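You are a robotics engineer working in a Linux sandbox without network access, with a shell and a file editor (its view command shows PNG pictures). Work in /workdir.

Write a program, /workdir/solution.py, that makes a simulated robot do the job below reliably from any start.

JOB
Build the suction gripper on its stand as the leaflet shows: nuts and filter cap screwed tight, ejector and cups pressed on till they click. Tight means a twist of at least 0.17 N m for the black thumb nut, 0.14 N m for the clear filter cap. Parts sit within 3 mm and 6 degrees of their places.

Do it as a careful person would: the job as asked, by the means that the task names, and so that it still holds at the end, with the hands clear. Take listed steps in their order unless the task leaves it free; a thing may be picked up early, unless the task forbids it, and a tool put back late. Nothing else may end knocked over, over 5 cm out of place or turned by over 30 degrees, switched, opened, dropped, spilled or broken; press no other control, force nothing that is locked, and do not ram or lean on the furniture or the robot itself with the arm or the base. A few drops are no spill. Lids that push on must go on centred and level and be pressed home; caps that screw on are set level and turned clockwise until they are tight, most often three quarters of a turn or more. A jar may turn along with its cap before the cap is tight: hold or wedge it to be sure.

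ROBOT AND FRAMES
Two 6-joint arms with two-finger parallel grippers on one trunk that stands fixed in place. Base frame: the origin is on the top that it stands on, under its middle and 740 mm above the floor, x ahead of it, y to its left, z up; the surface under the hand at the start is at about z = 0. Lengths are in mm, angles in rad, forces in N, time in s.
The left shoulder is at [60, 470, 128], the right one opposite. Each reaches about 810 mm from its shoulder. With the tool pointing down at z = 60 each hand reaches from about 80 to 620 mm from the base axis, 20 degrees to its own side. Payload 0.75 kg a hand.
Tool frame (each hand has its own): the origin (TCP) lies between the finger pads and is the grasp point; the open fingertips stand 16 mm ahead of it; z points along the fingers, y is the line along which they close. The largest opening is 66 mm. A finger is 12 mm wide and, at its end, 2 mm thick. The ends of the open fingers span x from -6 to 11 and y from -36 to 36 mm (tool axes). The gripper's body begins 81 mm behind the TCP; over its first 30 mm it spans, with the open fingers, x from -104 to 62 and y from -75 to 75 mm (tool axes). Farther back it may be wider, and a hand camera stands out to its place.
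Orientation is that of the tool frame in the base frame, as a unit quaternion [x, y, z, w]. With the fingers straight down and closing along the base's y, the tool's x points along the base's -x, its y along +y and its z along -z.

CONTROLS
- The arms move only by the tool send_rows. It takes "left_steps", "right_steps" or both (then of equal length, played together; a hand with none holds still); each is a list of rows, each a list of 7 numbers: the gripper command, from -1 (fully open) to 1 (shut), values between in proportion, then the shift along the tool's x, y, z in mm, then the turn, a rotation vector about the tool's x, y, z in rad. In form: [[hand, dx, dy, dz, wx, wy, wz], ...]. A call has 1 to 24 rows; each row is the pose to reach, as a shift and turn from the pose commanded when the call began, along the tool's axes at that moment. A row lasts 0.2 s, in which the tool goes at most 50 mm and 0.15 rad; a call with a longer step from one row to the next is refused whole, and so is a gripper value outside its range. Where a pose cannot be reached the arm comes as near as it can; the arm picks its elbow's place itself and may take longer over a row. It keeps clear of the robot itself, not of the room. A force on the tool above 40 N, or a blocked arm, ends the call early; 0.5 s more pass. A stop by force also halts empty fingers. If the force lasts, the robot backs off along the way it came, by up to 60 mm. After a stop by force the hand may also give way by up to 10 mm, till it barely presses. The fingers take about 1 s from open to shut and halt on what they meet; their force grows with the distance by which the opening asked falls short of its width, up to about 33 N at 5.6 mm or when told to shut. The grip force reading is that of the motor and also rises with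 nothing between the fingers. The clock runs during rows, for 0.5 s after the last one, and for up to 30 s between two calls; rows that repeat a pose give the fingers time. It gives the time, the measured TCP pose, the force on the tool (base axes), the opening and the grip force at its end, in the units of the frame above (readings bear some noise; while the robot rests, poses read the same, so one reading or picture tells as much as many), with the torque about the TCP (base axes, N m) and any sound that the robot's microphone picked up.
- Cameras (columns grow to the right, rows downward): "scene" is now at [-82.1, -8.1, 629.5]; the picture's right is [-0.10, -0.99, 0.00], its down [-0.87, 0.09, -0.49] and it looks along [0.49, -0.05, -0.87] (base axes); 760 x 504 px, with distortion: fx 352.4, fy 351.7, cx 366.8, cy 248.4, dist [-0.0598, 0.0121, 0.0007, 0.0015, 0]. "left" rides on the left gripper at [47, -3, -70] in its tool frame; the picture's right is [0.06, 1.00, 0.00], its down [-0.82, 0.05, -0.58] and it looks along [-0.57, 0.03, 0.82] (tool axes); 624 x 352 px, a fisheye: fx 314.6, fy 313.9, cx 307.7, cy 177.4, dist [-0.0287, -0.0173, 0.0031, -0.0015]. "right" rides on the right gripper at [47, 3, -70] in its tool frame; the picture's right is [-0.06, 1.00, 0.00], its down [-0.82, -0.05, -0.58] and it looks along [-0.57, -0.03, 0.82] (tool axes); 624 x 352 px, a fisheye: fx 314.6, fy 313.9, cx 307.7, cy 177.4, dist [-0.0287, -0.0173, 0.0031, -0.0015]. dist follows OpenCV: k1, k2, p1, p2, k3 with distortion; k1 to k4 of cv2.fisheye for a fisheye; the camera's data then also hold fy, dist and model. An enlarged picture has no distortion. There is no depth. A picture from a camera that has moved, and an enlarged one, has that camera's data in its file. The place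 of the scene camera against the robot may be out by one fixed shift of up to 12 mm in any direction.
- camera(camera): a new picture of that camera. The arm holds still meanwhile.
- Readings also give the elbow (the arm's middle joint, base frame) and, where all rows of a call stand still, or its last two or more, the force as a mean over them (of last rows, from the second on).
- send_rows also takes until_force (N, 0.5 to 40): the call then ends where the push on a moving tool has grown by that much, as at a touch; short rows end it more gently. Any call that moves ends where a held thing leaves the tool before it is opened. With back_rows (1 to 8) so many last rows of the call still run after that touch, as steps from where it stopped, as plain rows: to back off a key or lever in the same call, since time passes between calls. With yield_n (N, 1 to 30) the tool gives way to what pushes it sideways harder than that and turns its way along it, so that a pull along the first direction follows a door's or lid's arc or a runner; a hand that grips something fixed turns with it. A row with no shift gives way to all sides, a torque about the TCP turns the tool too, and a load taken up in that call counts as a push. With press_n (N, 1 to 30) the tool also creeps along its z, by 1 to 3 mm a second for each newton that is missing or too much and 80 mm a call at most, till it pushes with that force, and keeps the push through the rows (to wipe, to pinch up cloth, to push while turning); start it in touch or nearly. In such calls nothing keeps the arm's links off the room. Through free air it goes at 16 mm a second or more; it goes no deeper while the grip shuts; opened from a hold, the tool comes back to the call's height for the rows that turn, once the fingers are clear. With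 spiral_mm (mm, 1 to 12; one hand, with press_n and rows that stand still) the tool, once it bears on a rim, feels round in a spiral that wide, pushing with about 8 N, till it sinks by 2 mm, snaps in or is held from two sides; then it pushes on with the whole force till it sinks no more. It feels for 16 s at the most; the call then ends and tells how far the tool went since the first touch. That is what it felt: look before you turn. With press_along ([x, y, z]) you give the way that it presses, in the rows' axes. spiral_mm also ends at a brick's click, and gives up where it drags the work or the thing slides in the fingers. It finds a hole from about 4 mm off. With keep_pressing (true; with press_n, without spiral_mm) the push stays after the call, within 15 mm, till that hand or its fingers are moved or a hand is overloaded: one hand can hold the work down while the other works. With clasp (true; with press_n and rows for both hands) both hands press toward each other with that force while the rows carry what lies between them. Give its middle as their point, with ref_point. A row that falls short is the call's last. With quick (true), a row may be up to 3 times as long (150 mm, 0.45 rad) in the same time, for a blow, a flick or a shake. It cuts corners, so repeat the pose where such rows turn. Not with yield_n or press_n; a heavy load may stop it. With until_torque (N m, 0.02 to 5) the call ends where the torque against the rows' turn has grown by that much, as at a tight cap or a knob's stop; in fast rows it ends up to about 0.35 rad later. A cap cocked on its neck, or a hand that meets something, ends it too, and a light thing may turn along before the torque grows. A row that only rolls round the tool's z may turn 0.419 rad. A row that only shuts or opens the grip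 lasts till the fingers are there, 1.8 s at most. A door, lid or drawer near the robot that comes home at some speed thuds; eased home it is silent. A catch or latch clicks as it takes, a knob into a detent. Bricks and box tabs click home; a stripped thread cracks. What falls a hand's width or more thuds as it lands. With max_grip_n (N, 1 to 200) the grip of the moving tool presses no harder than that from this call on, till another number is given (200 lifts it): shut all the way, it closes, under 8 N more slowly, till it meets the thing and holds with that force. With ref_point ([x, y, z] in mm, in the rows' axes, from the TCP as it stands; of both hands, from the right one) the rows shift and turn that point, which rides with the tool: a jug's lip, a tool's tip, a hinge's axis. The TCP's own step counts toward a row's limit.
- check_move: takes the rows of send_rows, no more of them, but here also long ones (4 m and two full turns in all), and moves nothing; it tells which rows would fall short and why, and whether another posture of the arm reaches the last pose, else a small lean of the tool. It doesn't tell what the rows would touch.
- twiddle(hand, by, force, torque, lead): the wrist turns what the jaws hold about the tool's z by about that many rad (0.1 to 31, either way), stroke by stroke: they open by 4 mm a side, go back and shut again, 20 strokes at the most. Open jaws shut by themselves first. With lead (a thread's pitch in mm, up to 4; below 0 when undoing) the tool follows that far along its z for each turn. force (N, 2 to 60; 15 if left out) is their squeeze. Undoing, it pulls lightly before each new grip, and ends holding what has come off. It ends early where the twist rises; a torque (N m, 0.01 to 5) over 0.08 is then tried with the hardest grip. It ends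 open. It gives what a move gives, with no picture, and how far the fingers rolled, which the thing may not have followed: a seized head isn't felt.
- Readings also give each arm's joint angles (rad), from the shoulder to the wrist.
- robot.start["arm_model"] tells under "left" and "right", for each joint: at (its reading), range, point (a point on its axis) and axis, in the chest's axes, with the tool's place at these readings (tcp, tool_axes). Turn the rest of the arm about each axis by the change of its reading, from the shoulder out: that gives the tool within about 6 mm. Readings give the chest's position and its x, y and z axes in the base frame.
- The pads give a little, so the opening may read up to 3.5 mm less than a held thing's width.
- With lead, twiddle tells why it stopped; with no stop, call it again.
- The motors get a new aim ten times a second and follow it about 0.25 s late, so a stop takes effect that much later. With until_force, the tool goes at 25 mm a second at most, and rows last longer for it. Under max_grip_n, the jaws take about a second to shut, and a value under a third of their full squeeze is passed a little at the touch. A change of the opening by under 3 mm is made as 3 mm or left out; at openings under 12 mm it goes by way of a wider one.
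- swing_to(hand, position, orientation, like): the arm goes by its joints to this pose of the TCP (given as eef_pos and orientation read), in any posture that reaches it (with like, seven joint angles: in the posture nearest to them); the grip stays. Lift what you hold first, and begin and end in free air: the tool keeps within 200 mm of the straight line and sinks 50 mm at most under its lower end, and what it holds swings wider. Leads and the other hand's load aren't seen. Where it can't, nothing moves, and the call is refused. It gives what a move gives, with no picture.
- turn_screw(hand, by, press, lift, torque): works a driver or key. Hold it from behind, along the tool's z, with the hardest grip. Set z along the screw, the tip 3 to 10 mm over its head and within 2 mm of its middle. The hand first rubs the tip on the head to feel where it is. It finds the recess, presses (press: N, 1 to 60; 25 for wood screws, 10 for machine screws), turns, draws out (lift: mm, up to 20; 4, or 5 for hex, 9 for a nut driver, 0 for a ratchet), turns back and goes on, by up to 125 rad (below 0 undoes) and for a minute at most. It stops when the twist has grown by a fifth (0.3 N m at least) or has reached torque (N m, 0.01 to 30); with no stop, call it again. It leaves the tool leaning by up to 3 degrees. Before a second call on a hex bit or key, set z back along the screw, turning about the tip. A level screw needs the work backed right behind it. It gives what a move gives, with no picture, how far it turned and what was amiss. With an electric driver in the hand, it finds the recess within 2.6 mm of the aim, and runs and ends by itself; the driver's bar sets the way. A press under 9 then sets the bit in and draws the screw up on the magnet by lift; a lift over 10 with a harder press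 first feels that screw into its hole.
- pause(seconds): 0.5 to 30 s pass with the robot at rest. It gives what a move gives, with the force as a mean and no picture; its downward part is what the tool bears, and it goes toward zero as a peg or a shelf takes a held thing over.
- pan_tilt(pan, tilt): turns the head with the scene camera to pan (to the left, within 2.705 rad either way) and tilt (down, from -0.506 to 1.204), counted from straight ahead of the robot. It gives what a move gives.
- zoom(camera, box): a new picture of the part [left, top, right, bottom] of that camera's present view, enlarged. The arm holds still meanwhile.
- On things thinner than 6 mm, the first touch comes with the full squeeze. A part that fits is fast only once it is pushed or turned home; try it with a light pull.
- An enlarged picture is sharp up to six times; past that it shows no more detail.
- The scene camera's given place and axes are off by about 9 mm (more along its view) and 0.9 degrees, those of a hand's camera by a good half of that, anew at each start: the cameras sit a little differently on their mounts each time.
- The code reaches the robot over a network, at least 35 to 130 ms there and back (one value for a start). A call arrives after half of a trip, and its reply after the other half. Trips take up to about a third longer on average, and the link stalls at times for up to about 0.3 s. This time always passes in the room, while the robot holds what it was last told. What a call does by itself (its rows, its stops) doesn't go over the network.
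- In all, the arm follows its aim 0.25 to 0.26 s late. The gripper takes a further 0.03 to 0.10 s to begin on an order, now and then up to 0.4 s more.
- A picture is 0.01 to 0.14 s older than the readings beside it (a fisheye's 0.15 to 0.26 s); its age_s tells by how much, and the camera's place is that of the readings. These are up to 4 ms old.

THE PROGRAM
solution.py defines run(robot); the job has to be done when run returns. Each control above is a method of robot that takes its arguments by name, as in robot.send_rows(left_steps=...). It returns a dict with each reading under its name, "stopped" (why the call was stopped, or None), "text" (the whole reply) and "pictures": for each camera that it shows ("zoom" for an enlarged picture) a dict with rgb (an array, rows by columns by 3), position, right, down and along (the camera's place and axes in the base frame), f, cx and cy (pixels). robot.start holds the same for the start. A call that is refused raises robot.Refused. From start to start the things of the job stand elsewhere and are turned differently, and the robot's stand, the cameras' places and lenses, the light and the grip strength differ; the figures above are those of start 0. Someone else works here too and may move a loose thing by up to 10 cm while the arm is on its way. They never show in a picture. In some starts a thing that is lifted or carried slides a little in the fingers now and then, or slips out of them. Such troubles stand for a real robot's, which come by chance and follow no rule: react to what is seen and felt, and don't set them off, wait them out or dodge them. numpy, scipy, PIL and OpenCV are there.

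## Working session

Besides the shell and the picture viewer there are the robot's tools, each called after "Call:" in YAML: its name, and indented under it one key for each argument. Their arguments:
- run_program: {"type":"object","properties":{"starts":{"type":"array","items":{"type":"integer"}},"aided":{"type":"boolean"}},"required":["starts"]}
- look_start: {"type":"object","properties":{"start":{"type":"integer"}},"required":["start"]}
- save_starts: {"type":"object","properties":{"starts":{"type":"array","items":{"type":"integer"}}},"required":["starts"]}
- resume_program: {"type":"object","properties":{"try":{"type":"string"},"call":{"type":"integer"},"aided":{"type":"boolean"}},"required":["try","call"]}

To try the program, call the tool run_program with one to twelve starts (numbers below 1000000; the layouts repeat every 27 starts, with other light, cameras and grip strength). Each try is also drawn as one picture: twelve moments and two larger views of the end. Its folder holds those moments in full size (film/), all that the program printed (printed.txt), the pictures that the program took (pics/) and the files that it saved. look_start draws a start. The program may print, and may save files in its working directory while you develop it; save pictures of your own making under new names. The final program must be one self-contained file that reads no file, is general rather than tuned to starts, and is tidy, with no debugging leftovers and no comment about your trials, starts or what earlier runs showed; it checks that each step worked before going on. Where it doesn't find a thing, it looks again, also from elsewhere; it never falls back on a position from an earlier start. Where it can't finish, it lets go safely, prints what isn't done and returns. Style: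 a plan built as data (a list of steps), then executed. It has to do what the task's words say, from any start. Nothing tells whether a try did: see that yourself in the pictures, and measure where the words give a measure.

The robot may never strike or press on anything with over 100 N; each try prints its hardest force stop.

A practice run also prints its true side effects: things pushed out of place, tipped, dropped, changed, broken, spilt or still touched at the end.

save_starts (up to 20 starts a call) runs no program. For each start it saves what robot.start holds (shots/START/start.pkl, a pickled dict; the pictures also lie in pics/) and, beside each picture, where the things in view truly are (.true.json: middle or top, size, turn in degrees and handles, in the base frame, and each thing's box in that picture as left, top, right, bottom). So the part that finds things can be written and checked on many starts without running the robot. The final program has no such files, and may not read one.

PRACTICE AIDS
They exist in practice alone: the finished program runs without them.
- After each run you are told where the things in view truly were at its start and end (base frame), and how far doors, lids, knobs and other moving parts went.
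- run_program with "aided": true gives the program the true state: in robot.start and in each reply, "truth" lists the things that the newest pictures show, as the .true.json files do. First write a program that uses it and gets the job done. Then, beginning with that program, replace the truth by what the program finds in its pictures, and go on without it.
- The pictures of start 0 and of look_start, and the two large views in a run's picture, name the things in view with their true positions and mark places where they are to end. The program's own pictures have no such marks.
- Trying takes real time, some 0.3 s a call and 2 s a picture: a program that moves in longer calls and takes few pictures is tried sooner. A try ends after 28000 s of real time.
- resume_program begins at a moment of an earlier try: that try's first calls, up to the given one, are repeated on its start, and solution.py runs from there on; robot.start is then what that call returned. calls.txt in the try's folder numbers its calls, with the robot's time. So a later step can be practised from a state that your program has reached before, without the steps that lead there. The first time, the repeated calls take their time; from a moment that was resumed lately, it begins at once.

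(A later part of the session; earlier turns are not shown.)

```bash
cd /workdir && cat src/00_head.py src/30_views.py src/35_things.py
```

```text
"""Builds the suction gripper on its stand, as its leaflet shows.

The head camera surveys the bench and the hand cameras correct the arms' readings. Each part is found by fitting
its drawing to the pictures, stood up if it lies, measured in the fingers, lined up by sight and then pushed or
screwed home. PLAN, at the end, lists the steps; each is checked before the next one begins.
"""
import collections
import functools
import itertools

import cv2
import numpy as np
from scipy.linalg import block_diag
from scipy.spatial import ConvexHull
from scipy.spatial.transform import Rotation

DEGREE = np.pi / 180
# ---------------------------------------------------------------- pictures and model fitting

BENCH_COLOUR = np.array([135.0, 152.0, 141.0])
FAINTEST_EDGE = 0.09
DRAWS = np.vstack([np.zeros(6), np.random.default_rng(0).normal(size=(3000, 6))])


def neutral(warm, cool):
    return [(0.055 + 0.6 * warm + 0.4 * cool) / 0.06, (0.13 - warm) / 0.1, (cool + 0.2) / 0.1, (0.25 - cool) / 0.1]


# Each test takes log(red / green), log(blue / green) and the log of the brightness against the bench's.
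PAINT_TESTS = {
    "red": lambda warm, cool, level: [(warm - 2 * cool - 0.6) / 0.35, (warm - 0.42) / 0.2],
    "yellow": lambda warm, cool, level: [(-0.33 - cool) / 0.25, (0.45 - warm) / 0.2, (warm + 0.08) / 0.1],
    "blue": lambda warm, cool, level: [(cool - warm - 0.4) / 0.3],
    "pink": lambda warm, cool, level: [(warm - 0.12) / 0.12, (cool + 0.02) / 0.06, (0.65 - warm) / 0.2],
    "dark": lambda warm, cool, level: [(-0.66 - level) / 0.4, (0.2 - np.abs(warm)) / 0.15, (0.2 - np.abs(cool)) / 0.15],
    "light": lambda warm, cool, level: [(level + 0.2) / 0.3, *neutral(warm, cool)],
    "grey": lambda warm, cool, level: neutral(warm, cool),
    "bench": lambda warm, cool, level: [-neutral(warm, cool)[0], (0.08 - cool) / 0.1, (cool + 0.3) / 0.1],
}


class View:
    """An enlarged (pinhole) picture, with the pose of its camera in the base frame and what rides with it."""

    def __init__(self, picture, pose, balance=(1.0, 1.0, 1.0)):
        self.rgb = picture["rgb"].astype(np.float32) * np.float32(balance)
        self.f, self.centre = picture["f"], np.array([picture["cx"], picture["cy"]])
        self.size = np.array(self.rgb.shape[1::-1])
        self.pose, self.riders = pose, []
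        self.tone = cv2.GaussianBlur(np.sqrt(self.rgb + 4), (0, 0), 0.8)
        self.maps = {}

    @property
    def covers(self):
        return [Body(rider.shape, self.pose @ rider.pose) for rider in self.riders]

    def white_balance(self):
        """The gains that give the bench top its usual colour."""
        r, g, b = colours = np.log(self.rgb[::3, ::3].reshape(-1, 3).T + 6)
        green = (g - 0.6 * r - 0.4 * b > 0.04) & (b - r < 0.35) & (g > 4.2)
        return BENCH_COLOUR / (np.exp(np.median(colours[:, green], 1)) - 6) if green.mean() > 0.05 else np.ones(3)

    def project(self, points):
        local = apply(inverse(self.pose), points)
        return local[..., :2] / np.maximum(local[..., 2:], 1e-3) * self.f + self.centre

    def rays(self, pixels):
        flat = (np.asarray(pixels, float) - self.centre) / self.f
        return np.concatenate([flat, np.ones_like(flat[..., :1])], -1) @ self.pose[:3, :3].T

    def on_level(self, pixels, z):
        rays = self.rays(pixels)
        return self.pose[:3, 3] + rays * (z - self.pose[2, 3]) / np.minimum(rays[..., 2:], -1e-3)

    def scale(self, point):
        """Pixels per mm at this point."""
        return self.f / max(apply(inverse(self.pose), point)[2], 20.0)

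    def holds(self, pixels, margin=3):
        return ((pixels > margin) & (pixels < self.size - 1 - margin)).all(-1)

    def behind(self, points, body, depth=0.0):
        """Which points the body hides, if they lay deeper by so much along their lines of sight."""
        back, eye = inverse(body.pose), self.pose[:3, 3]
        return body.shape.hides(apply(back, points + depth * unit(points - eye)), apply(back, eye))

    def share_seen(self, body, others):
        """How much of the body lies in the picture, with nothing known in front of it."""
        points = apply(body.pose, body.shape.dots)
        seen = self.holds(self.project(points))
        for other in (*others, *self.covers):
            if other is not body and seen.any():
                seen &= ~self.behind(points, other, -2.0)
        return seen.mean()

    def paint(self, name):
        """How much each pixel looks like this paint, from 0 to 1."""
        if "colour" not in self.maps:
            r, g, b = cv2.split(np.log(cv2.GaussianBlur(self.rgb, (0, 0), 1.0) + 6))
            self.maps["colour"] = r - g, b - g, (r + g + b) / 3 - np.log(BENCH_COLOUR.mean() + 6)
        if name not in self.maps:
            self.maps[name] = np.clip(np.minimum.reduce(PAINT_TESTS[name](*self.maps["colour"])) + 0.5, 0, 1)
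        return self.maps[name]

    def grain(self, blur):
        """The direction (as a doubled angle) and clarity of the edges round each pixel."""
        blur = 1.5 ** round(np.log(max(blur, 1)) / np.log(1.5))
        if "grain" not in self.maps:
            gx, gy = (cv2.Sobel(self.tone, cv2.CV_32F, a, 1 - a, scale=1 / 8) for a in (1, 0))
            xx, yy, xy = (cv2.transform(a * b, np.ones((1, 3))) for a, b in ((gx, gx), (gy, gy), (gx, gy)))
            self.maps["grain"] = np.dstack([xx - yy, 2 * xy]) / (xx + yy + 0.15 ** 2)[..., None]
        if blur not in self.maps:
            self.maps[blur] = cv2.GaussianBlur(self.maps["grain"], (0, 0), blur) * max(1, blur / 2)
        return self.maps[blur]

    def edges(self, body, others=(), step=6.0):
        """The body's edges that this view should show: local points, pixels, outward normals, paints."""
        local_eye = apply(inverse(body.pose), self.pose[:3, 3])
        spacing = max(step / self.scale(body.middle), body.shape.radius / 90)
        points, tangents, outs, paints = body.shape.edges(local_eye, spacing)
        world = apply(body.pose, points)
        pixels = self.project(world)
        keep = np.flatnonzero(self.holds(pixels))
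        keep = keep[~body.shape.hides((points + 0.25 * outs)[keep], local_eye)]
        lifted = apply(body.pose, points + 0.25 * outs)
        for other in (*others, *self.covers):
            if other is not body and len(keep):
                keep = keep[~self.behind(lifted[keep], other)]
        along = self.project(world[keep] + 0.1 * tangents[keep] @ body.pose[:3, :3].T) - pixels[keep]
        normals = unit(along[:, ::-1] * [1, -1])
        outward = ((self.project(lifted[keep]) - pixels[keep]) * normals).sum(1)
        return points[keep], pixels[keep], normals * np.where(outward < 0, -1, 1)[:, None], paints[keep]

    def sample(self, image, pixels):
        return cv2.remap(image, pixels.astype(np.float32), None, cv2.INTER_LINEAR, borderMode=cv2.BORDER_REPLICATE)

    def steps_across(self, pixels, normals, reach):
        """The three clearest steps in tone along each normal: their offsets and strengths."""
        offsets = np.arange(-reach - 2, reach + 3.0)
        line = pixels[:, None] + offsets[:, None] * normals[:, None]
        aside = (normals[:, ::-1] * [1, -1])[:, None] * 1.3
        tones = sum(self.sample(self.tone, line + k * aside) for k in (-1, 0, 1)) / 3
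        slope = np.linalg.norm(tones[:, 2:] - tones[:, :-2], axis=2) / 2
        before, middle, after = slope[:, :-2], slope[:, 1:-1], slope[:, 2:]
        peaks = np.where((middle >= before) & (middle > after), middle, 0)
        place = offsets[2:-2] + 0.5 * (before - after) / np.minimum(before - 2 * middle + after, -1e-6)
        best = np.argsort(-peaks, 1)[:, :3]
        strength = np.take_along_axis(peaks, best, 1)
        strength[(strength < FAINTEST_EDGE) | (strength < 0.25 * strength[:, :1])] = 0
        return np.take_along_axis(place, best, 1), strength


def stiffness(spread):
    """Information matrix of independent spreads (mm, mm, mm, degrees, degrees, degrees)."""
    return np.diag(1 / (np.array(spread, float) * [1, 1, 1, DEGREE, DEGREE, DEGREE]) ** 2)


def fit(views, bodies, free, others=(), reaches=(10, 5, 3), anchors=None):
    """Move the free bodies and views until the bodies' edges lie on the edges in the pictures.

    free maps a body or view to the information matrix, along its own axes, that ties it to its anchor, or else
    to its present pose. Returns the joint information matrix.
    """
    movers = list(free)
    anchors = [(anchors or {}).get(mover, mover.pose) for mover in movers]
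    prior = block_diag(*free.values())
    information = prior
    for reach in reaches:
        marks = []
        for view in views:
            for body in bodies:
                points, pixels, normals, _ = view.edges(body, (*bodies, *others))
                if len(points):
                    places, strengths = view.steps_across(pixels, normals, reach)
                    levels = (pixels * normals).sum(1)[:, None] + places
                    marks.append((view, body, points, normals, levels, strengths))
        for width in np.geomspace(reach * 1.3, max(reach * 0.45, 1.4), 5):
            information = prior.copy()
            pull = prior @ np.concatenate([offset(m.pose, a) for m, a in zip(movers, anchors)])
            for view, body, points, normals, levels, strengths in marks:
                relative = inverse(view.pose) @ body.pose
                local = apply(relative, points)
                flat = local[:, :2] / local[:, 2:]
                misses = ((flat * view.f + view.centre) * normals).sum(1)[:, None] - levels
                trust = np.clip(1 - (misses / width) ** 2, 0, 1) ** 2 * np.minimum(strengths / 0.35, 1)
                pick = trust.argmax(1)[:, None]
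                miss, weight = (np.take_along_axis(v, pick, 1)[:, 0] for v in (misses, trust))
                slope = np.c_[normals, -(normals * flat).sum(1)] * view.f / local[:, 2:]
                rows = np.zeros((len(points), 6 * len(movers)))
                if body in free:
                    own, k = slope @ relative[:3, :3], 6 * movers.index(body)
                    rows[:, k:k + 6] = np.c_[own, np.cross(points, own)]
                if view in free:
                    k = 6 * movers.index(view)
                    rows[:, k:k + 6] = -np.c_[slope, np.cross(local, slope)]
                weight = weight / (0.35 * width) ** 2 * min(1, 80 / max(weight.sum(), 1))
                information += rows.T @ (rows * weight[:, None])
                pull += rows.T @ (miss * weight)
            step = -np.linalg.solve(information, pull)
            for k, mover in enumerate(movers):
                mover.pose = nudged(mover.pose, step[6 * k:6 * k + 6])
    return information


def camera_pose(picture):
    axes = np.c_[picture["right"], picture["down"], picture["along"]]
    return frame(Rotation.from_matrix(axes).as_matrix(), picture["position"])


def stitched(pictures):
    """One picture made of enlargements from a camera that stood still."""
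    f = np.mean([picture["f"] for picture in pictures])
    spans = np.array([(np.array([(0, 0), p["rgb"].shape[1::-1]]) - [p["cx"], p["cy"]]) * f / p["f"] for p in pictures])
    low = spans[:, 0].min(0)
    width, height = (spans[:, 1].max(0) - low).astype(int)
    canvas = np.zeros((height, width, 3), np.uint8)
    for picture, (corner, _) in zip(pictures, spans):
        placing = np.c_[np.eye(2) * f / picture["f"], corner - low]
        cv2.warpAffine(picture["rgb"], placing, (width, height), canvas, cv2.INTER_LINEAR, cv2.BORDER_TRANSPARENT)
    return dict(pictures[0], rgb=canvas, f=f, cx=-low[0], cy=-low[1])


def agreement(view, bodies, moves, blur, others=()):
    """For each rigid move of the bodies, how well their edges and paints agree with the picture (1 is perfect)."""
    marks = [view.edges(body, (*bodies, *others)) for body in bodies]
    points = np.vstack([apply(body.pose, mark[0]) for body, mark in zip(bodies, marks)])
    normals, paints = (np.concatenate([mark[k] for mark in marks]) for k in (2, 3))
    if len(points) < 4:
        return np.zeros(len(moves))
    seen = (inverse(view.pose) @ moves).astype(np.float32)
    local = points.astype(np.float32) @ seen[:, :3, :3].transpose(0, 2, 1) + seen[:, None, :3, 3]
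    pixels = local[..., :2] / np.maximum(local[..., 2:], 1) * np.float32(view.f) + view.centre.astype(np.float32)
    weights = np.c_[normals[:, 0] ** 2 - normals[:, 1] ** 2, 2 * normals[:, 0] * normals[:, 1]].astype(np.float32)
    lines = (np.einsum("mpk,pk->mp", view.sample(view.grain(blur), pixels), weights) * view.holds(pixels)).sum(1)
    contrast = 0
    for paint in set(paints) - {0}:
        edge, out = pixels[:, paints == paint], normals[paints == paint].astype(np.float32) * (1.5 + blur)
        inside, outside = (view.sample(view.paint(PAINTS[paint]), edge + way * out) for way in (-1, 1))
        contrast = contrast + (inside - 0.7 * outside).sum(1)
    return 0.6 * lines / (len(points) + 6) + 0.5 * contrast / ((paints > 0).sum() + 4)


def shifts(reach, step):
    """Moves that cover a level disc."""
    marks = np.arange(-round(reach / step), round(reach / step) + 1) * step
    return np.array([shift(x, y) for x in marks for y in marks if np.hypot(x, y) <= reach + step / 2])


def tied(body, spread, axes=np.eye(3)):
    """The information matrix for a body whose middle may shift and turn by these spreads along the given axes."""
    turn = axes.T @ body.pose[:3, :3]
    lever = np.cross(np.eye(3), body.shape.middle).T
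    motion = np.block([[turn, turn @ lever], [0 * turn, turn]])
    return motion.T @ stiffness(spread) @ motion


def locate(view, bodies, mover, information, others=(), loose=()):
    """Find the pose of the mover, which is the view or the one body, within the spread that its information allows.

    Loose bodies may give a little meanwhile. Returns the bodies' agreement there, and the information then.
    """
    start, root = mover.pose, np.linalg.cholesky(np.linalg.inv(information))
    middles = np.array([body.middle for body in bodies])
    depth = max(np.linalg.norm(middles - view.pose[:3, 3], axis=1).min(), 80)
    lever = depth if mover is view else mover.shape.radius
    spread = np.linalg.norm(root * np.repeat([1, lever], 3)[:, None]) * view.f / depth / 1.5
    best, share = np.zeros(6), 1.3
    while share * spread > 2.5:
        draws = best + share * DRAWS[:3000 if share > 1 and spread > 10 else 900]
        steps = draws @ root.T
        nudges = np.tile(np.eye(4), (len(steps), 1, 1))
        nudges[:, :3, :3], nudges[:, :3, 3] = Rotation.from_rotvec(steps[:, 3:]).as_matrix(), steps[:, :3]
        moves = mover.pose @ np.linalg.inv(start @ nudges) if mover is view else start @ nudges @ inverse(mover.pose)
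        scores = agreement(view, bodies, moves, np.clip(share * spread / 4, 1.5, 8), others)
        choice = (scores - 0.003 * (draws ** 2).sum(1)).argmax()
        best, mover.pose, share = draws[choice], start @ nudges[choice], share * 0.42
    kept = {body: body.pose for body in loose}
    free = {mover: information} | {body: tied(body, (0.8, 0.8, 0.2, 0.05, 0.05, 0.25)) for body in loose}
    known = fit([view], bodies, free, others, (6, 4, 2), {mover: start})
    result = float(agreement(view, bodies, np.eye(4)[None], 1.5, others)[0])
    for body, pose in kept.items():
        body.pose = pose
    return result, np.linalg.inv(np.linalg.inv(known)[:6, :6])
# ---------------------------------------------------------------- kinds of things, and finding them

ROUND = 24
POOR_SCORE, FAIR_SCORE, GOOD_SCORE = 0.34, 0.45, 0.58
BACKBOARD = 130


class Kind:
    """A kind of thing: its shape, the patch of paint that gives it away, and the ways it rests on a level top."""

    def __init__(self, name, shape, paint, patch, mark, count=1, rests=(np.eye(3),), rare=(), folds=1, lift=0):
        self.name, self.shape, self.count, self.folds, self.lift = name, shape, count, folds, lift
        self.paint, self.patch, self.mark = paint, np.array(patch), np.array(mark, float)
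        self.small = shape.radius < 50
        self.rests, self.rare = ([self.resting(turn) for turn in turns] for turns in (rests, rare))

    def resting(self, turn):
        """The pose with this turn that has its lowest point at z = 0 and its middle over the origin."""
        middle = turn @ self.shape.middle
        return frame(turn, (-middle[0], -middle[1], -(self.shape.skin @ turn[2]).min()))

    def turned(self, rest, step):
        """The rest in all the headings that can be told apart."""
        folds = self.folds if abs(rest[2, 2]) > 0.99 else 1
        return [frame(rot_z(yaw * DEGREE)) @ rest for yaw in np.arange(0, 360 / folds, step)]

    def like(self, pose, other):
        """Of the poses that look the same as this one, the nearest to the other."""
        turn = pose[:3, :3].T @ other[:3, :3]
        spin, step = np.arctan2(turn[1, 0] - turn[0, 1], turn[0, 0] + turn[1, 1]), 2 * np.pi / self.folds
        return pose @ frame(rot_z(spin if self.folds == ROUND else round(spin / step) * step))

    def squared(self, pose):
        """A pose that looks the same; a round thing's y axis is made level."""
        side = np.cross(UP, pose[:3, 2]) if abs(pose[2, 2]) < 0.995 else np.array([0.0, 1.0, 0.0])
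        return self.like(pose, frame(swing(pose[:3, 1], unit(side)) @ pose[:3, :3])) if self.folds == ROUND else pose


def tipped(*degrees):
    return [rot_x(angle * DEGREE) for angle in degrees]


KINDS = {kind.name: kind for kind in (
    Kind("leaflet", LEAFLET, "light", (420, 40), (0, 20, 0)),
    Kind("manifold", MANIFOLD, "blue", (242, 62), (0, 0, 12)),
    Kind("stand", STAND, "grey", (215, 94), (0, 0, 7)),
    Kind("wide tray", WIDE_TRAY, "pink", (192, 98), (0, 0, 10)),
    Kind("long tray", LONG_TRAY, "pink", (242, 66), (0, 0, 8)),
    Kind("keeper", KEEPER, "light", (148, 52), (0, 0, 8), folds=2, lift=12),
    Kind("ejector", EJECTOR, "yellow", (14, 14), (0, 9.7, 47), 1,
         [rot_y(np.pi / 2), rot_y(-np.pi / 2), np.eye(3)], tipped(90, -90)),
    Kind("cup", CUP, "red", (20, 20), (0, 0, 15), 4, tipped(0, 88, 180), tipped(60, 120), ROUND),
    Kind("plunger", PLUNGER, "yellow", (14, 14), (0, 0, 15), 4, tipped(0), tipped(30, 55, 78, 98), ROUND),
    Kind("cap", CAP, "grey", (32, 32), (0, 0, 20), 1, tipped(0), tipped(92, 180), ROUND),
    Kind("nut", NUT, "dark", (20, 20), (0, 0, 10), 2, tipped(0, 90, 180), tipped(45), ROUND),
    Kind("filter", FILTER, "light", (14, 14), (0, 0, 17), 1, tipped(0), tipped(90), ROUND))}


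class Thing(Body):
    def __init__(self, kind, pose):
        super().__init__(kind.shape, pose)
        self.kind, self.origin, self.score, self.fitted, self.lost = kind, pose, 0.0, False, False


class Relief:
    """The height of what stands on the bench, cell by cell."""

    CELL, CORNER, SIZE = 2.0, np.array([-260.0, -760.0]), (540, 760)

    def __init__(self, bodies):
        heights = np.zeros(self.SIZE, np.float32)
        for body in bodies:
            skin = body.skin
            np.maximum.at(heights, self.cells(skin), skin[:, 2].astype(np.float32))
        self.widened = {0: cv2.morphologyEx(heights, cv2.MORPH_CLOSE, np.ones((3, 3), np.uint8))}

    def cells(self, points):
        cells = ((points[..., :2] - self.CORNER) / self.CELL + 0.5).astype(int)
        return tuple(np.clip(cells[..., k], 0, size - 1) for k, size in enumerate(self.SIZE))

    def grown(self, margin):
        """The greatest height within the margin of each cell; a margin below 0 gives the least."""
        if margin not in self.widened:
            size = 2 * round(abs(margin) / self.CELL) + 1
            disc = cv2.getStructuringElement(cv2.MORPH_ELLIPSE if size < 30 else cv2.MORPH_RECT, (size, size))
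            self.widened[margin] = (cv2.dilate if margin > 0 else cv2.erode)(self.widened[0], disc)
        return self.widened[margin]

    def at(self, points, margin=0):
        return self.grown(margin)[self.cells(points)]


def level_grid(middle, reach, cell):
    marks = np.arange(-reach, reach + cell / 2, cell)
    return np.stack(np.meshgrid(marks + middle[0], marks + middle[1], middle[2:], indexing="ij"), -1)[:, :, 0]


def patches(view, kind, middle, reach):
    """Where the picture shows a patch of the kind's paint and size: points and headings, the clearest first."""
    cell = 2.0 if kind.small else 4.0
    grid = level_grid((*middle[:2], kind.mark[2] + kind.lift), reach, cell)
    pixels = view.project(grid)
    paint = view.sample(view.paint(kind.paint), pixels) * view.holds(pixels)
    inner, outer = (tuple(((kind.patch[::-1] + rim) / cell / 2).astype(int) * 2 + 1) for rim in (-2, 6 * cell))
    share, size, found = np.prod(inner) / np.prod(outer), len(grid), []
    for yaw in (0,) if kind.small else range(0, 180, 3):
        turning = cv2.getRotationMatrix2D(((size - 1) / 2,) * 2, -yaw, 1)
        turned = cv2.warpAffine(paint, turning, (size, size))
        inside = cv2.blur(turned, inner)
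        contrast = inside - 0.85 * (cv2.blur(turned, outer) - share * inside) / (1 - share)
        peaks = (contrast > 0.22) & (contrast >= cv2.dilate(contrast, np.ones((9, 9))))
        for row, column in np.argwhere(peaks):
            point = grid[size // 2, size // 2] + rot_z(yaw * DEGREE) @ (grid[row, column] - grid[size // 2, size // 2])
            found.append((contrast[row, column], point, yaw * DEGREE))
    return [(point, yaw) for _, point, yaw in sorted(found, key=lambda entry: -entry[0])]


def score(view, body, others):
    return float(agreement(view, [body], np.eye(4)[None], max(1.0, 0.5 * view.scale(body.middle)), others)[0])


class Bench:
    """Everything known about the bench and what stands on it."""

    def __init__(self):
        self.fixtures = [Body(ARM_BASE, shift(*shoulder[:2])) for shoulder in SHOULDERS.values()]
        self.fixtures.append(Body(MAST, np.eye(4)))
        self.things, self.low, self.high = [], Relief.CORNER, np.array([800.0, 750.0])

    def bodies(self, without=()):
        return [body for body in self.fixtures + self.things if body not in without]

    def named(self, name):
        return [thing for thing in self.things if thing.kind.name == name]

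    def loose(self, name):
        return [thing for thing in self.named(name) if not thing.fitted]

    def landmarks(self):
        return [thing for thing in self.things if not thing.kind.small and thing.kind.name != "leaflet"]

    def relief(self, without=()):
        """The relief of all that is known, with a wall to the right of the bench and a board behind it."""
        relief = Relief(self.bodies(without))
        far, right = relief.cells(np.array([self.high[0], self.low[1]]))
        relief.widened[0][far:], relief.widened[0][:, :right] = BACKBOARD, 2000
        return relief

    def trace(self, view):
        """Take the edges of the bench top from a picture of all of it."""
        grid = level_grid((300, 0, 0), 760, 4)
        pixels = view.project(grid)
        green = (view.sample(view.paint("bench"), pixels) > 0.6) & view.holds(pixels)
        green = cv2.morphologyEx(green.astype(np.uint8), cv2.MORPH_OPEN, np.ones((7, 7), np.uint8))
        _, labels, sizes, _ = cv2.connectedComponentsWithStats(cv2.dilate(green, np.ones((25, 25), np.uint8)))
        top = grid[(green > 0) & (labels == 1 + sizes[1:, cv2.CC_STAT_AREA].argmax())][:, :2]
        self.low, self.high = top.min(0), top.max(0)

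    def inset(self, points):
        """How far points lie inside the bench's edges."""
        return np.minimum(points[..., :2] - self.low, self.high - points[..., :2]).min(-1)

    def candidates(self, view, kind, known, middle=(280, 0), reach=680, rare=False):
        """Things of this kind that the picture may show among the known bodies, each with its score."""
        slabs = [body for body in known if isinstance(body, Thing) and not body.kind.small]
        ground = Relief(slabs)
        tops = {round(body.pose[2, 3] + solid.corners[:, 2].max()) for body in slabs
                for solid in body.shape.solids if isinstance(solid, Prism)}
        levels = sorted(top for top in tops | {0} if top < 70) if kind.small else [kind.lift]
        screens = [body for body in (*known, *view.covers) if body not in slabs or body.kind.name == "leaflet"]
        found, tried, wanted = [], [], kind.count - sum(body in known for body in self.named(kind.name))
        for point, yaw in patches(view, kind, middle, reach):
            if len(tried) > (24 if kind.small else 8) or sum(thing.score > GOOD_SCORE for thing in found) >= wanted:
                break
            if (self.inset(point) < 3 or any(norm(point - other) < 0.6 * kind.patch[1] for other in tried)
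                    or any(view.behind(point[None], body, 40 * kind.small)[0] for body in screens)):
                continue
            tried.append(point)
            near = [body for body in known if norm(body.middle - point) < body.shape.radius + kind.shape.radius + 90]
            guesses = []
            for rest, level in itertools.product(kind.rare if rare else kind.rests, levels):
                mark = view.on_level(view.project(point), level + apply(rest, kind.mark)[2])
                if kind.small and not ground.at(mark, -14) - 2 < level < ground.at(mark, 14) + 2:
                    continue
                turns = kind.turned(rest, 300 / kind.shape.radius) if kind.small else [frame(rot_z(yaw + a)) for a in (0, np.pi)]
                poses = [shift(*(mark - apply(turn, kind.mark))) @ turn for turn in turns]
                guesses.append(self.best_guess(view, kind, poses, near))
                guesses[-1].score -= self.misfit(guesses[-1], ground) / 2
            guesses = [guess for guess in sorted(guesses, key=lambda guess: -guess.score)[:4] if guess.score > 0.27]
            for thing in guesses:
                lean = 8 if rare else 0.05
                fit([view], [thing], {thing: tied(thing, (4, 4, 0.05 + rare, lean, lean, 10))}, near, (7, 4, 2))
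                thing.score = score(view, thing, near) - 0.05 * rare - self.misfit(thing, ground)
            if guesses:
                found.append(max(guesses, key=lambda guess: guess.score))
                screens += [found[-1]] * (found[-1].score > GOOD_SCORE)
        return found

    @staticmethod
    def best_guess(view, kind, poses, near):
        scale, step = view.scale(poses[0][:3, 3]), 2.0 if kind.small else 3.0
        moves, best = shifts(8 * step, step), Thing(kind, poses[0])
        for pose in poses:
            scores = agreement(view, [Body(kind.shape, pose)], moves, 0.6 * step * scale, near)
            if scores.max() > best.score:
                best.pose, best.score = moves[scores.argmax()] @ pose, scores.max()
        return best

    @staticmethod
    def misfit(thing, ground):
        """A penalty for sinking into what is known, or for floating beside it."""
        skin = thing.skin
        sunk = (ground.at(skin, -2) - skin[:, 2]).max()
        afloat = skin[:, 2].min() - ground.at(thing.middle, 4) if thing.kind.small else 0
        return float(np.clip(max(sunk, afloat) - 2.5, 0, 6) * 0.04)

    def add_best(self, view, candidates):
        """Take in the best candidates that don't overlap what is there, up to each kind's count."""
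        for thing in sorted(candidates, key=lambda candidate: -candidate.score):
            if thing.score > FAIR_SCORE and len(self.named(thing.kind.name)) < thing.kind.count:
                if not any(overlap(view, thing, other) for other in self.things if other.kind.small == thing.kind.small):
                    self.things.append(thing)

    def missing(self, small):
        return [kind for kind in KINDS.values() if kind.small == small and len(self.named(kind.name)) < kind.count]

    def find_large(self, view):
        for kind in self.missing(small=False):
            self.add_best(view, self.candidates(view, kind, self.bodies()))

    def find_small(self, view, **region):
        for rare in (False, True):
            self.add_best(view, [thing for kind in self.missing(small=True)
                                 for thing in self.candidates(view, kind, self.bodies(), rare=rare, **region)])


def overlap(view, thing, other):
    """Whether the picture shows the thing's mark, or most of it, in the same place as the other."""
    shared = view.behind(apply(thing.pose, np.vstack([thing.kind.mark, thing.shape.dots])), other, 80)
    return shared[0] or shared.mean() > 0.5
```

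```bash
cd /workdir && cat src/40_arm.py src/45_grips.py
```

```text
# ---------------------------------------------------------------- arms

UPPER_ARM, UPPER_ARM_BEND = np.hypot(59.55, 300), np.arctan2(59.55, 300)
FOREARM, WRIST_TO_TCP = 300.0, 199.75
WIDEST = 66.0
SHOULDERS = {"left": np.array([60.0, 470.0, 128.0]), "right": np.array([60.0, -470.0, 128.0])}
READING_SIGNS = {"left": np.array([-1, 1, 1, -1, 1, -1]), "right": np.ones(6)}
JOINTS_LOW = np.array([-2.9, -1.6, 0.3, -2.2, 0.25, -2.9])
JOINTS_HIGH = np.array([2.9, 1.12, 2.8, 2.2, 2.08, 2.9])
LAG_LOW = np.array([-10, -32, -26, -10, -12, -13]) / 1000
LAG_HIGH = np.array([10, 14, 14, 10, 12, 13]) / 1000
SLACK = np.array([19, 44, 38, 17, 16, 18]) / 1000
DEAD_BAND = np.array([10, 24, 17, 7, 6, 7]) / 1000
FINGERS_DOWN = np.diag([-1.0, 1.0, -1.0])
WIDE, CLOSE = 0.096, 0.212


def arm_layout(shoulder, joints):
    """Tool poses, elbows and wrists for rows of joint angles."""
    waist, upper, lower = joints[:, :1], joints[:, 1:2] + UPPER_ARM_BEND, joints[:, 1:2] + joints[:, 2:3]
    outward = np.c_[np.cos(waist), np.sin(waist), 0 * waist]
    elbows = shoulder + UPPER_ARM * (np.sin(upper) * outward + np.cos(upper) * UP)
    wrists = elbows + FOREARM * (np.sin(lower) * outward + np.cos(lower) * UP)
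    turns = Rotation.from_euler("ZY", np.c_[waist, lower - np.pi / 2]) * Rotation.from_euler("XYX", joints[:, 3:])
    poses = np.tile(np.eye(4), (len(joints), 1, 1))
    poses[:, :3, :3] = turns.as_matrix() @ rot_y(np.pi / 2)
    poses[:, :3, 3] = wrists + WRIST_TO_TCP * poses[:, :3, 2]
    return poses, elbows, wrists


def arm_angles(shoulder, poses):
    """Joint angles, elbow up, for rows of tool poses; a pose out of reach gives a straight elbow."""
    x, y, z = (poses[:, :3, 3] - WRIST_TO_TCP * poses[:, :3, 2] - shoulder).T
    span, lean, waist = np.sqrt(x * x + y * y + z * z), np.arctan2(np.hypot(x, y), z), np.arctan2(y, x)
    upper, lower = (np.arccos(np.clip((a * a + span * span - b * b) / (2 * a * span), -1, 1))
                    for a, b in ((UPPER_ARM, FOREARM), (FOREARM, UPPER_ARM)))
    forearm = Rotation.from_euler("ZY", np.c_[waist, lean + lower - np.pi / 2]).as_matrix()
    m = forearm.transpose(0, 2, 1) @ poses[:, :3, :3] @ rot_y(-np.pi / 2)
    return np.c_[waist, lean - upper - UPPER_ARM_BEND, upper + lower + UPPER_ARM_BEND,
                 np.arctan2(m[:, 1, 0], -m[:, 2, 0]), np.arccos(np.clip(m[:, 0, 0], -1, 1)),
                 np.arctan2(m[:, 0, 1], m[:, 0, 2])]


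def in_range(joints):
    return ((joints > JOINTS_LOW) & (joints < JOINTS_HIGH)).all(-1)


def grip_for(width):
    return float(np.clip(1 - 2 * width / WIDEST, -1, 1))


class Trouble(Exception):
    """Something didn't go as expected."""


class Arm:
    """One arm: its readings, its commanded joints, and what the cameras have taught about its errors."""

    def __init__(self, robot, name):
        self.robot, self.name, self.shoulder = robot, name, SHOULDERS[name]
        self.read(robot.start)
        self.aim, self.grip, self.back, self.bearing = self.joints, -1.0, SLACK, SLACK
        self.stated_mount = inverse(self.stated(self.joints)) @ camera_pose(robot.start["pictures"][name])
        self.mount, self.balance = self.stated_mount, np.ones(3)
        self.errors = np.zeros(14)
        self.doubt = np.diag(np.array([0.035, 0.015, 0.015, 0.06, 0.06, 0.06, 0.003, 0.003,
                                       1.0, 1.0, 1.0, 0.008, 0.008, 0.008]) ** 2)
        self.fix, self.taught_at = np.eye(4), np.zeros(6)
        self.part, self.taken, self.hold = None, None, None

    @property
    def laden(self):
        return self.part is not None and not self.part.kind.small

    def read(self, reply):
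        joints = np.delete(reply[self.name + "_joint angles"], 2) * READING_SIGNS[self.name]
        self.read_pose(frame(self.stated(joints)[:3, :3], reply[self.name + "_eef_pos"]))
        self.opening = reply[self.name + "_grip_width"]

    def read_pose(self, pose):
        self.joints = arm_angles(self.shoulder, pose[None])[0]

    def stated(self, joints):
        """The tool pose as the robot states it."""
        return arm_layout(self.shoulder, joints[None])[0][0]

    @staticmethod
    def bending(joints, errors):
        """True minus read joint angles: fixed offsets, and a sag that grows with the reach."""
        reach = np.sin(joints[:, 1:2] + UPPER_ARM_BEND) + np.sin(joints[:, 1:2] + joints[:, 2:3]) - 1.4
        return errors[:6] + reach * np.r_[0, errors[6:8], 0, 0, 0]

    def layout(self, joints, errors=None):
        """True tool poses, elbows and wrists for rows of read joint angles."""
        errors = self.errors if errors is None else errors
        poses, elbows, wrists = arm_layout(self.shoulder, joints + self.bending(joints, errors))
        return self.fix @ poses @ nudged(np.eye(4), errors[8:]), elbows, wrists

    def pose(self, joints=None):
        return self.layout((self.joints if joints is None else joints)[None])[0][0]

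    def solve(self, poses):
        """The joint readings at which the tool truly stands at these poses."""
        flanges = inverse(self.fix) @ np.reshape(poses, (-1, 4, 4)) @ inverse(nudged(np.eye(4), self.errors[8:]))
        joints = arm_angles(self.shoulder, flanges)
        return (joints - self.bending(joints, self.errors)).reshape(np.shape(poses)[:-2] + (6,))

    def camera_doubt(self):
        """How the camera's pose depends on the errors, and its covariance along its own axes."""
        nudges = self.errors + 1e-5 * np.eye(len(self.errors))
        camera = self.pose() @ self.mount
        slopes = np.array([offset(self.layout(self.joints[None], e)[0][0] @ self.mount, camera) for e in nudges]).T
        slopes /= 1e-5
        play = 4.0 if self.laden else 1.0
        return slopes, slopes @ self.doubt @ slopes.T + np.linalg.inv(stiffness([1.0] * 3 + [0.25] * 3)) * play

    def learn(self, camera, information):
        """Take in where a picture has shown the camera to be."""
        self.fix = np.eye(4)
        slopes, spread = self.camera_doubt()
        gain = self.doubt @ slopes.T @ np.linalg.inv(spread)
        if not self.laden and np.abs(self.joints - self.taught_at).max() > 0.2:
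            self.taught_at = self.joints
            self.errors = self.errors + gain @ offset(camera, self.pose() @ self.mount)
            self.doubt = self.doubt - gain @ (spread - np.linalg.inv(information)) @ gain.T
        self.fix = camera @ inverse(self.pose() @ self.mount)

    def call(self, control, **arguments):
        opening = self.opening
        reply = getattr(self.robot, control)(**arguments)
        self.read(reply)
        if reply["stopped"]:
            self.aim = self.joints
        if self.part and ("left the tool" in (reply["stopped"] or "") or self.opening < min(opening / 2, 6)):
            part, self.part = self.part, None
            part.lost = True
            raise Trouble(f"the {part.kind.name} slipped out of the fingers")
        return reply

    def follow(self, path, **options):
        """Command these joint angles row by row. Returns the last reply."""
        rows = []
        for before, after in zip([self.aim, *path], path):
            step = offset(self.stated(after), self.stated(before))
            rows += list(np.linspace(before, after, int(max(norm(step[:3]) / 46, norm(step[3:]) / 0.145)) + 2)[1:])
        for first in range(0, len(rows), 24):
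            stretch, origin = np.array(rows[first:first + 24]), self.stated(self.aim)
            steps = [[self.grip, *offset(pose, origin).tolist()] for pose in arm_layout(self.shoulder, stretch)[0]]
            reply = self.call("send_rows", **{self.name + "_steps": steps}, **options)
            if reply["stopped"]:
                break
            self.aim = self.joints + np.clip(stretch[-1] - self.joints, LAG_LOW, LAG_HIGH)
        return reply

    def sweep(self, corners, pace):
        """Rows along straight stretches in joint space that ease in and out; pace is in mm a row."""
        corners = np.array([self.aim, *corners])
        fine = np.vstack([np.linspace(a, b, 40, endpoint=False) for a, b in zip(corners, corners[1:])] + [corners[-1]])
        poses = arm_layout(self.shoulder, fine)[0]
        turns = Rotation.from_matrix(poses[1:, :3, :3] @ poses[:-1, :3, :3].transpose(0, 2, 1)).magnitude()
        lengths = np.max([np.linalg.norm(np.diff(poses[:, :3, 3], axis=0), axis=1) / pace, turns / 0.14], 0)
        way = np.r_[0, np.cumsum(lengths + 1e-9)]
        count = int(way[-1]) + 2
        steps = np.minimum(np.minimum(np.arange(count) + 1, np.arange(count, 0, -1)) / 2, 1)
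        marks = np.cumsum(steps) / steps.sum() * way[-1]
        return list(np.array([np.interp(marks, way, column) for column in fine.T]).T)

    def line(self, start, end):
        """Joint angles along a straight line between two true poses."""
        move = gap(end, start)
        shares = np.linspace(0, 1, int(norm(move[:3]) / 15) + 2)[1:]
        return self.solve([frame(rot(move[3:] * s) @ start[:3, :3], start[:3, 3] + move[:3] * s) for s in shares])

    def come_down(self, corners, pace):
        """Sweep along these joint angles, and end with every joint bearing against its friction as self.back says."""
        rows, self.bearing = self.sweep([*corners[:-1], corners[-1] + self.back], pace), self.back
        return self.follow([*rows, *(corners[-1] + self.back * share for share in (0.8, 0.55, 0.3, 0.1, 0))])

    def bear_for(self, pose):
        """Let each joint bear the way that it turns when the tool sinks on this pose."""
        rise = self.solve(raised(pose, 12)) - self.solve(pose)
        self.back = np.where(np.abs(rise) > 0.003, np.sign(rise), [1, -1, -1, 1, 1, 1]) * np.maximum(np.abs(rise), SLACK)

    def settle(self, pose, within=0.9):
        """Come down again and again on a true pose, correcting the command, till the tool stands there."""
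        for gain in (1.0, 0.7, 0.5):
            if norm(gap(self.pose(), pose) * [1, 1, 0.25, 30, 30, 15]) < within:
                break
            self.come_down([self.aim + gain * (self.solve(pose) - self.joints)], 15)
            note('   settle', deg6(gap(self.pose(), pose)))  #DEV

    def glide(self, pose, pace=6, **options):
        """Go straight to a true pose; the command of a joint that has to turn round first crosses its dead band."""
        path = self.line(self.pose(), pose)
        ways = path[-1] - self.joints
        turning = (ways * self.bearing > 0) & (np.abs(ways) > 0.006)
        lag = self.aim - self.joints + turning * np.sign(ways) * DEAD_BAND
        self.bearing = np.where(turning, -self.bearing, self.bearing)
        rows = self.sweep([self.joints + lag, *(path + lag)], pace)
        return self.follow([*rows, rows[-1]], **options)

    def push(self, force, rows=3, **options):
        """Press straight down with this force."""
        pose = self.pose()
        down = offset(self.stated(self.solve(raised(pose, -10))), self.stated(self.solve(pose)))[:3]
        lag = self.aim - self.joints
        reply = self.follow([self.aim] * rows, press_n=force, press_along=unit(down).tolist(), **options)
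        self.aim = self.joints + lag * (not reply["stopped"])
        return reply

    def sink(self, force, way):
        """Press down till the tool has gone about this far, or goes no farther."""
        end = self.pose()[2, 3] - way
        for _ in range(4):
            height = self.pose()[2, 3]
            reply = self.push(force, int(np.clip((height - end) / 3, 0, 20)) + 3)
            note('   push', height - self.pose()[2, 3], reply[self.name + '_wrist_force'])  #DEV
            if self.pose()[2, 3] > height - 1.5 or self.pose()[2, 3] < end + 1:
                break
        return reply

    def set_opening(self, width, **options):
        self.grip = grip_for(width)
        return self.follow([self.aim] * 2, **options)

    def take(self, thing, point, across):
        """Note that the pads have closed on this point of the thing, and have squared it to them."""
        hold = inverse(self.pose()) @ thing.pose
        point, squaring = apply(hold, point), frame(swing(hold[:3, :3] @ across, [0, 1, 0]))
        self.taken = self.hold = shift(point[0], 0, point[2]) @ squaring @ shift(*-point) @ hold
        self.part, thing.origin = thing, thing.pose

    def look(self, trim):
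        """An enlarged picture from the hand's camera, with this share cut off at either side."""
        height, width = self.robot.start["pictures"][self.name]["rgb"].shape[:2]
        box = [round(trim * width), 0, round((1 - trim) * width), height]
        picture = self.robot.zoom(camera=self.name, box=box)["pictures"]["zoom"]
        self.read_pose(camera_pose(picture) @ inverse(self.stated_mount))
        view = View(picture, self.pose() @ self.mount, self.balance)
        view.riders = [Body(hand_shape(round(self.opening)), inverse(self.mount))]
        if self.part:
            self.part.pose = self.pose() @ self.hold
        return view

    def calibrate(self):
        """Find the camera's colour cast, and its place on the hand from where it sees the open fingers."""
        self.balance = np.ones(3)
        self.balance = self.look(WIDE).white_balance()
        view = self.look(WIDE)
        view.pose, view.riders = self.stated_mount, []
        fingers = Body(hand_shape(round(self.opening)), np.eye(4))
        result, _ = locate(view, [fingers], view, stiffness((5.5, 5.5, 5.5, 0.5, 0.5, 0.5)))
        note('mount', self.name, result, deg6(gap(view.pose, self.stated_mount)), self.balance)  #DEV
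        if result > GOOD_SCORE:
            self.mount = view.pose
        return result > GOOD_SCORE
# ---------------------------------------------------------------- ways to hold the parts, and routes to their seats

PAD_X = 3.0
HOVER = 55.0
PLAYS = ((7.0, 0.0), (4.5, 0.2), (2.5, 1.8))
CROWDING = ((16, 0.1), (10, 0.3), (6, 0.8), (4, 2.0), (2, 5.0), (0, np.inf))
RELAY_COST = 3.5
SHARED_SPOT = np.array([170.0, 0.0])

# A hold: the point between the pads, how far it lies along the tool's z, the part's width there, the turn that lays
# the part's y along the line on which the fingers close, their greatest lean about that line (degrees), and a cost.
Hold = collections.namedtuple("Hold", "point depth width turn lean cost")
ACROSS, FLAT, ENDS = np.eye(3), rot_z(np.pi / 2), rot_x(np.pi / 2)
HOLDS = {
    "manifold": [Hold((0, 0, 10), 11.5, 56, ACROSS, 30, 0), *[Hold((x, 0, 10), 11.5, 56, ACROSS, 15, 4) for x in (-22, 22)]],
    "plunger": [Hold((0, 0, 36), 6, 9.6, ACROSS, 180, 0), Hold((0, 0, 23), 13, 10, ACROSS, 180, 2),
                Hold((0, 0, 47), 10, 10, ACROSS, 30, 2), Hold((0, 0, 27.5), 13.5, 55, ENDS, 0, 6)],
    "keeper": [Hold((0, 0, 4), 11, 52, ACROSS, 30, 0), Hold((0, 0, 4), 14, 52, ACROSS, 8, 2)],
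    "nut": [Hold((0, 0, 10), 9.5, 23.4, ACROSS, 180, 0), Hold((0, 0, 10.5), 13, 23.4, ACROSS, 180, 0.9),
            Hold((0, 0, 7.5), 9, 15, ENDS, 0, 1)],
    "filter": [Hold((0, 0, 13), 8, 14, ACROSS, 180, 0), Hold((0, 0, 13), 13, 14, ACROSS, 180, 1),
               Hold((0, 0, 11), 12, 22, ENDS, 0, 2)],
    "cap": [Hold((0, 0, 23), 6, 30.6, ACROSS, 180, 0), Hold((0, 0, 24), 12, 30.6, ACROSS, 180, 0.8),
            Hold((0, 0, 18), 6, 36, ENDS, 0, 2)],
    "ejector": [Hold((0, 0, 24), 8, 40, ACROSS, 180, 0), Hold((0, 0, 24), 12, 40, ACROSS, 180, 0.5),
                Hold((0, 0, 28), 10, 18, FLAT, 180, 0.3), Hold((0, 7, 28), 11, 56, ENDS, 180, 3)],
    "cup": [Hold((0, 0, 17), 8, 21, ACROSS, 180, 0), Hold((0, 0, 17), 12, 21, ACROSS, 180, 0.6),
            Hold((0, 0, 4), 11, 14, ACROSS, 180, 2.5), Hold((0, 0, 13.5), 10, 27, ENDS, 0, 2)]}

Move = collections.namedtuple("Move", "cost arm thing hold grip destination final")


@functools.cache
def grips_of(kind):
    """Tool poses in the part's frame, by hold and by spin about its axis, and the hold that each row belongs to."""
    grips = []
    for hold in HOLDS[kind.name]:
        leans = [angle for angle in np.arange(-180, 180, 7.5) if abs(angle) <= hold.lean]
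        for angle, flip in itertools.product(leans, (0, np.pi) if kind.folds == 1 or not hold.lean else (0,)):
            turn = hold.turn @ rot_y(angle * DEGREE) @ FINGERS_DOWN @ rot_z(flip)
            grips.append((frame(turn, hold.point - turn @ (PAD_X, 0, hold.depth)), hold))
    tools, holds = zip(*grips)
    spins = np.array([frame(rot_z(2 * np.pi * k / kind.folds)) for k in range(kind.folds)])
    return spins @ np.array(tools)[:, None], holds


def crowding(relief, poses, points, wider, under):
    """For each pose, a cost that grows as its points come near what stands on the bench."""
    world = points @ poses[:, :3, :3].transpose(0, 2, 1) + poses[:, None, :3, 3]
    cells, costs = relief.cells(world), np.zeros(len(poses))
    for margin, cost in CROWDING:
        costs[(relief.grown(margin + wider)[cells] > world[..., 2] - under).any(1)] = cost
    return costs


def hand_crowding(relief, tools, opening, spare=0):
    blades, body = hand_points(round(opening))
    return np.maximum(crowding(relief, tools, blades, spare, 1.5 + spare), crowding(relief, tools, body, 6, 6 + spare))


def arm_strain(relief, arm, joints):
    """For each posture, a cost that grows near the end of the reach; infinite out of range or in collision."""
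    _, elbows, wrists = arm.layout(joints)
    forearm = np.linspace(elbows, wrists, 6, axis=1)
    blocked = (relief.at(forearm, 56) > forearm[..., 2] - 50).any(1) | ~in_range(joints)
    cramped = np.minimum(joints - JOINTS_LOW, JOINTS_HIGH - joints) / [0.2, 0.1, 0.5, 0.3, 0.3, 0.3]
    return np.where(blocked, np.inf, (np.clip(1 - cramped, 0, 1) ** 2).sum(1) * 1.5)


def opening_costs(relief, tools, width, plays=PLAYS):
    """For each play between the open fingers and the part, what it costs to have the hand at these poses."""
    return np.array([hand_crowding(relief, tools, min(width + 2 * play, WIDEST)) + cost for play, cost in plays])


def best_opening(relief, tool, width):
    return min(width + 2 * PLAYS[opening_costs(relief, tool[None], width).argmin()][0], WIDEST)


def tool_costs(relief, arms, tools, widths, plays=PLAYS[1:], headroom=HOVER):
    """What it costs each arm to come down on each of these tool poses, round parts of these widths."""
    tilt, roll = np.arccos(np.clip(-tools[:, 2, 2], -1, 1)) / (50 * DEGREE), np.abs(tools[:, 2, 1]) / DEGREE
    common = np.where((tilt < 1.25) & (roll < 22), 0.6 * tilt ** 2 + tilt ** 4 + (roll / 12) ** 2, np.inf)
    for width in set(widths):
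        chosen = np.isfinite(common) & (widths == width)
        common[chosen] += opening_costs(relief, tools[chosen], width, plays).min(0)
    costs, chosen = np.array([common] * len(arms)), np.isfinite(common)
    for row, arm in zip(costs, arms if chosen.any() else ()):
        row[chosen] += np.max([arm_strain(relief, arm, arm.solve(raised(tools[chosen], h))) for h in (0, headroom)], 0)
    return costs


def grip_costs(relief, arms, kind, pose, **options):
    """What it costs each arm to take the part at this pose by each of its grips."""
    grips, holds = grips_of(kind)
    widths = np.repeat([hold.width for hold in holds], kind.folds)
    return tool_costs(relief, arms, pose @ grips.reshape(-1, 4, 4), widths, **options).reshape(len(arms), len(holds), -1)


def relay_poses(bench, relief, kind):
    """Ways to set a part down on bare places, well apart, where both arms have the best chance of reaching it."""
    grid = level_grid((240, 0, 0), 340, 10).reshape(-1, 3)
    room = np.sum([relief.at(grid, round(kind.shape.radius) + rim) < 1 for rim in (14, 30, 46, 62)], 0)
    spots = []
    for k in np.argsort(np.linalg.norm(grid[:, :2] - SHARED_SPOT, axis=1) / 70 - room):
        if len(spots) < 3 and room[k] and bench.inset(grid[k]) > 90 and all(norm(grid[k] - s) > 80 for s in spots):
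            spots.append(grid[k])
    turns = [turn for rest in kind.rests for turn in kind.turned(rest, 45)]
    return [kind.squared(shift(*spot) @ turn) for spot in spots for turn in turns]


def first_move(bench, arms, thing, seat, depth, failures, direct=True, relays=False):
    """The first move of the cheapest way to bring the thing to its seat: at once, or by way of relays on the bench."""
    kind, relief = thing.kind, bench.relief([thing])
    grips, holds = grips_of(kind)
    hold_costs = np.array([hold.cost for hold in holds])
    thing.pose = kind.squared(thing.pose)
    picks = grip_costs(relief, arms, kind, thing.pose) + hold_costs[:, None]
    for tool in failures:
        misses = np.linalg.norm((thing.pose @ grips - tool)[..., :3, :] * [60, 60, 60, 1], axis=(2, 3))
        picks += 2 * np.exp(-(misses / 40) ** 2)
    ends = [seat] + (relay_poses(bench, relief, kind) if relays else [])
    tables = [grip_costs(relief, arms, kind, seat, headroom=depth + 30)]
    tables += [grip_costs(relief, arms, kind, pose, plays=PLAYS[1:2]) for pose in ends[1:]]
    best = np.array([table.min(2) for table in tables])
    links = (best[:, None] + best[None] + hold_costs).min((2, 3)) + RELAY_COST
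    onward = np.r_[0, links[1:, 0]]
    onward = np.minimum(onward, (links + onward).min(1))
    if not direct:
        onward = np.r_[np.inf, np.minimum(onward[1:], 20)]
    totals = picks.min(2) + best + onward[:, None, None]
    end, side, hold = np.unravel_index(totals.argmin(), totals.shape)
    grip, last = (grips[hold, table[side, hold].argmin()] for table in (picks, tables[end]))
    return Move(totals.min(), arms[side], thing, holds[hold], grip, ends[end] @ last @ inverse(grip), end == 0)


def best_move(bench, arms, things, seat, depth, failures):
    """The cheapest move that brings one of these things nearer to the seat; relays are tried only at need."""
    for relays in (False, True):
        moves = [first_move(bench, arms, thing, seat, depth, failures, relays=relays) for thing in things]
        move = min(moves, key=lambda move: move.cost)
        if move.cost < RELAY_COST + 2:
            break
    return move


def route(relief, arm, pose):
    """Joint angles at the corners of the best clear way to a true pose, or None."""
    start, ends, ways = arm.pose(), np.array([arm.joints, arm.solve(pose)]), []
    for height, tucked in itertools.product((0, 130, 180, 240, 320), (False, True)):
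        tops = arm.solve([raised(end, max(height - end[2, 3], 0)) for end in (start, pose)])
        tops = np.where(in_range(tops)[:, None], tops, ends)
        inner = arm.solve(frame(FINGERS_DOWN, arm.shoulder * [1, 1, 0] + (300, 0, max(height, 130))))
        hubs = np.where([1, 0, 0, 0, 0, 1], tops, inner) if tucked else []
        corners = np.array([ends[0], tops[0], *hubs, tops[1], ends[1]])
        joints = np.vstack([np.linspace(a, b, int(np.abs(b - a).max() / 0.04) + 2) for a, b in zip(corners, corners[1:])])
        tools = arm.layout(joints)[0]
        away = np.min([np.linalg.norm(tools[:, :2, 3] - end[:2, 3], axis=1) for end in (start, pose)], 0) > 25
        costs = np.zeros(len(tools))
        for spare, chosen, worst in ((0, away | True, 40), (14, away, 3)):
            near = hand_crowding(relief, tools[chosen], arm.opening, spare)
            if arm.part:
                near += crowding(relief, tools[chosen] @ arm.hold, arm.part.shape.dots, spare, spare - 2)
            costs[chosen] += np.minimum(near, worst)
        costs += 40 * np.isinf(arm_strain(relief, arm, joints))
        ways.append((costs.sum() + 0.03 * len(joints), corners[1:]))
    return min(ways, key=lambda way: way[0])
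```

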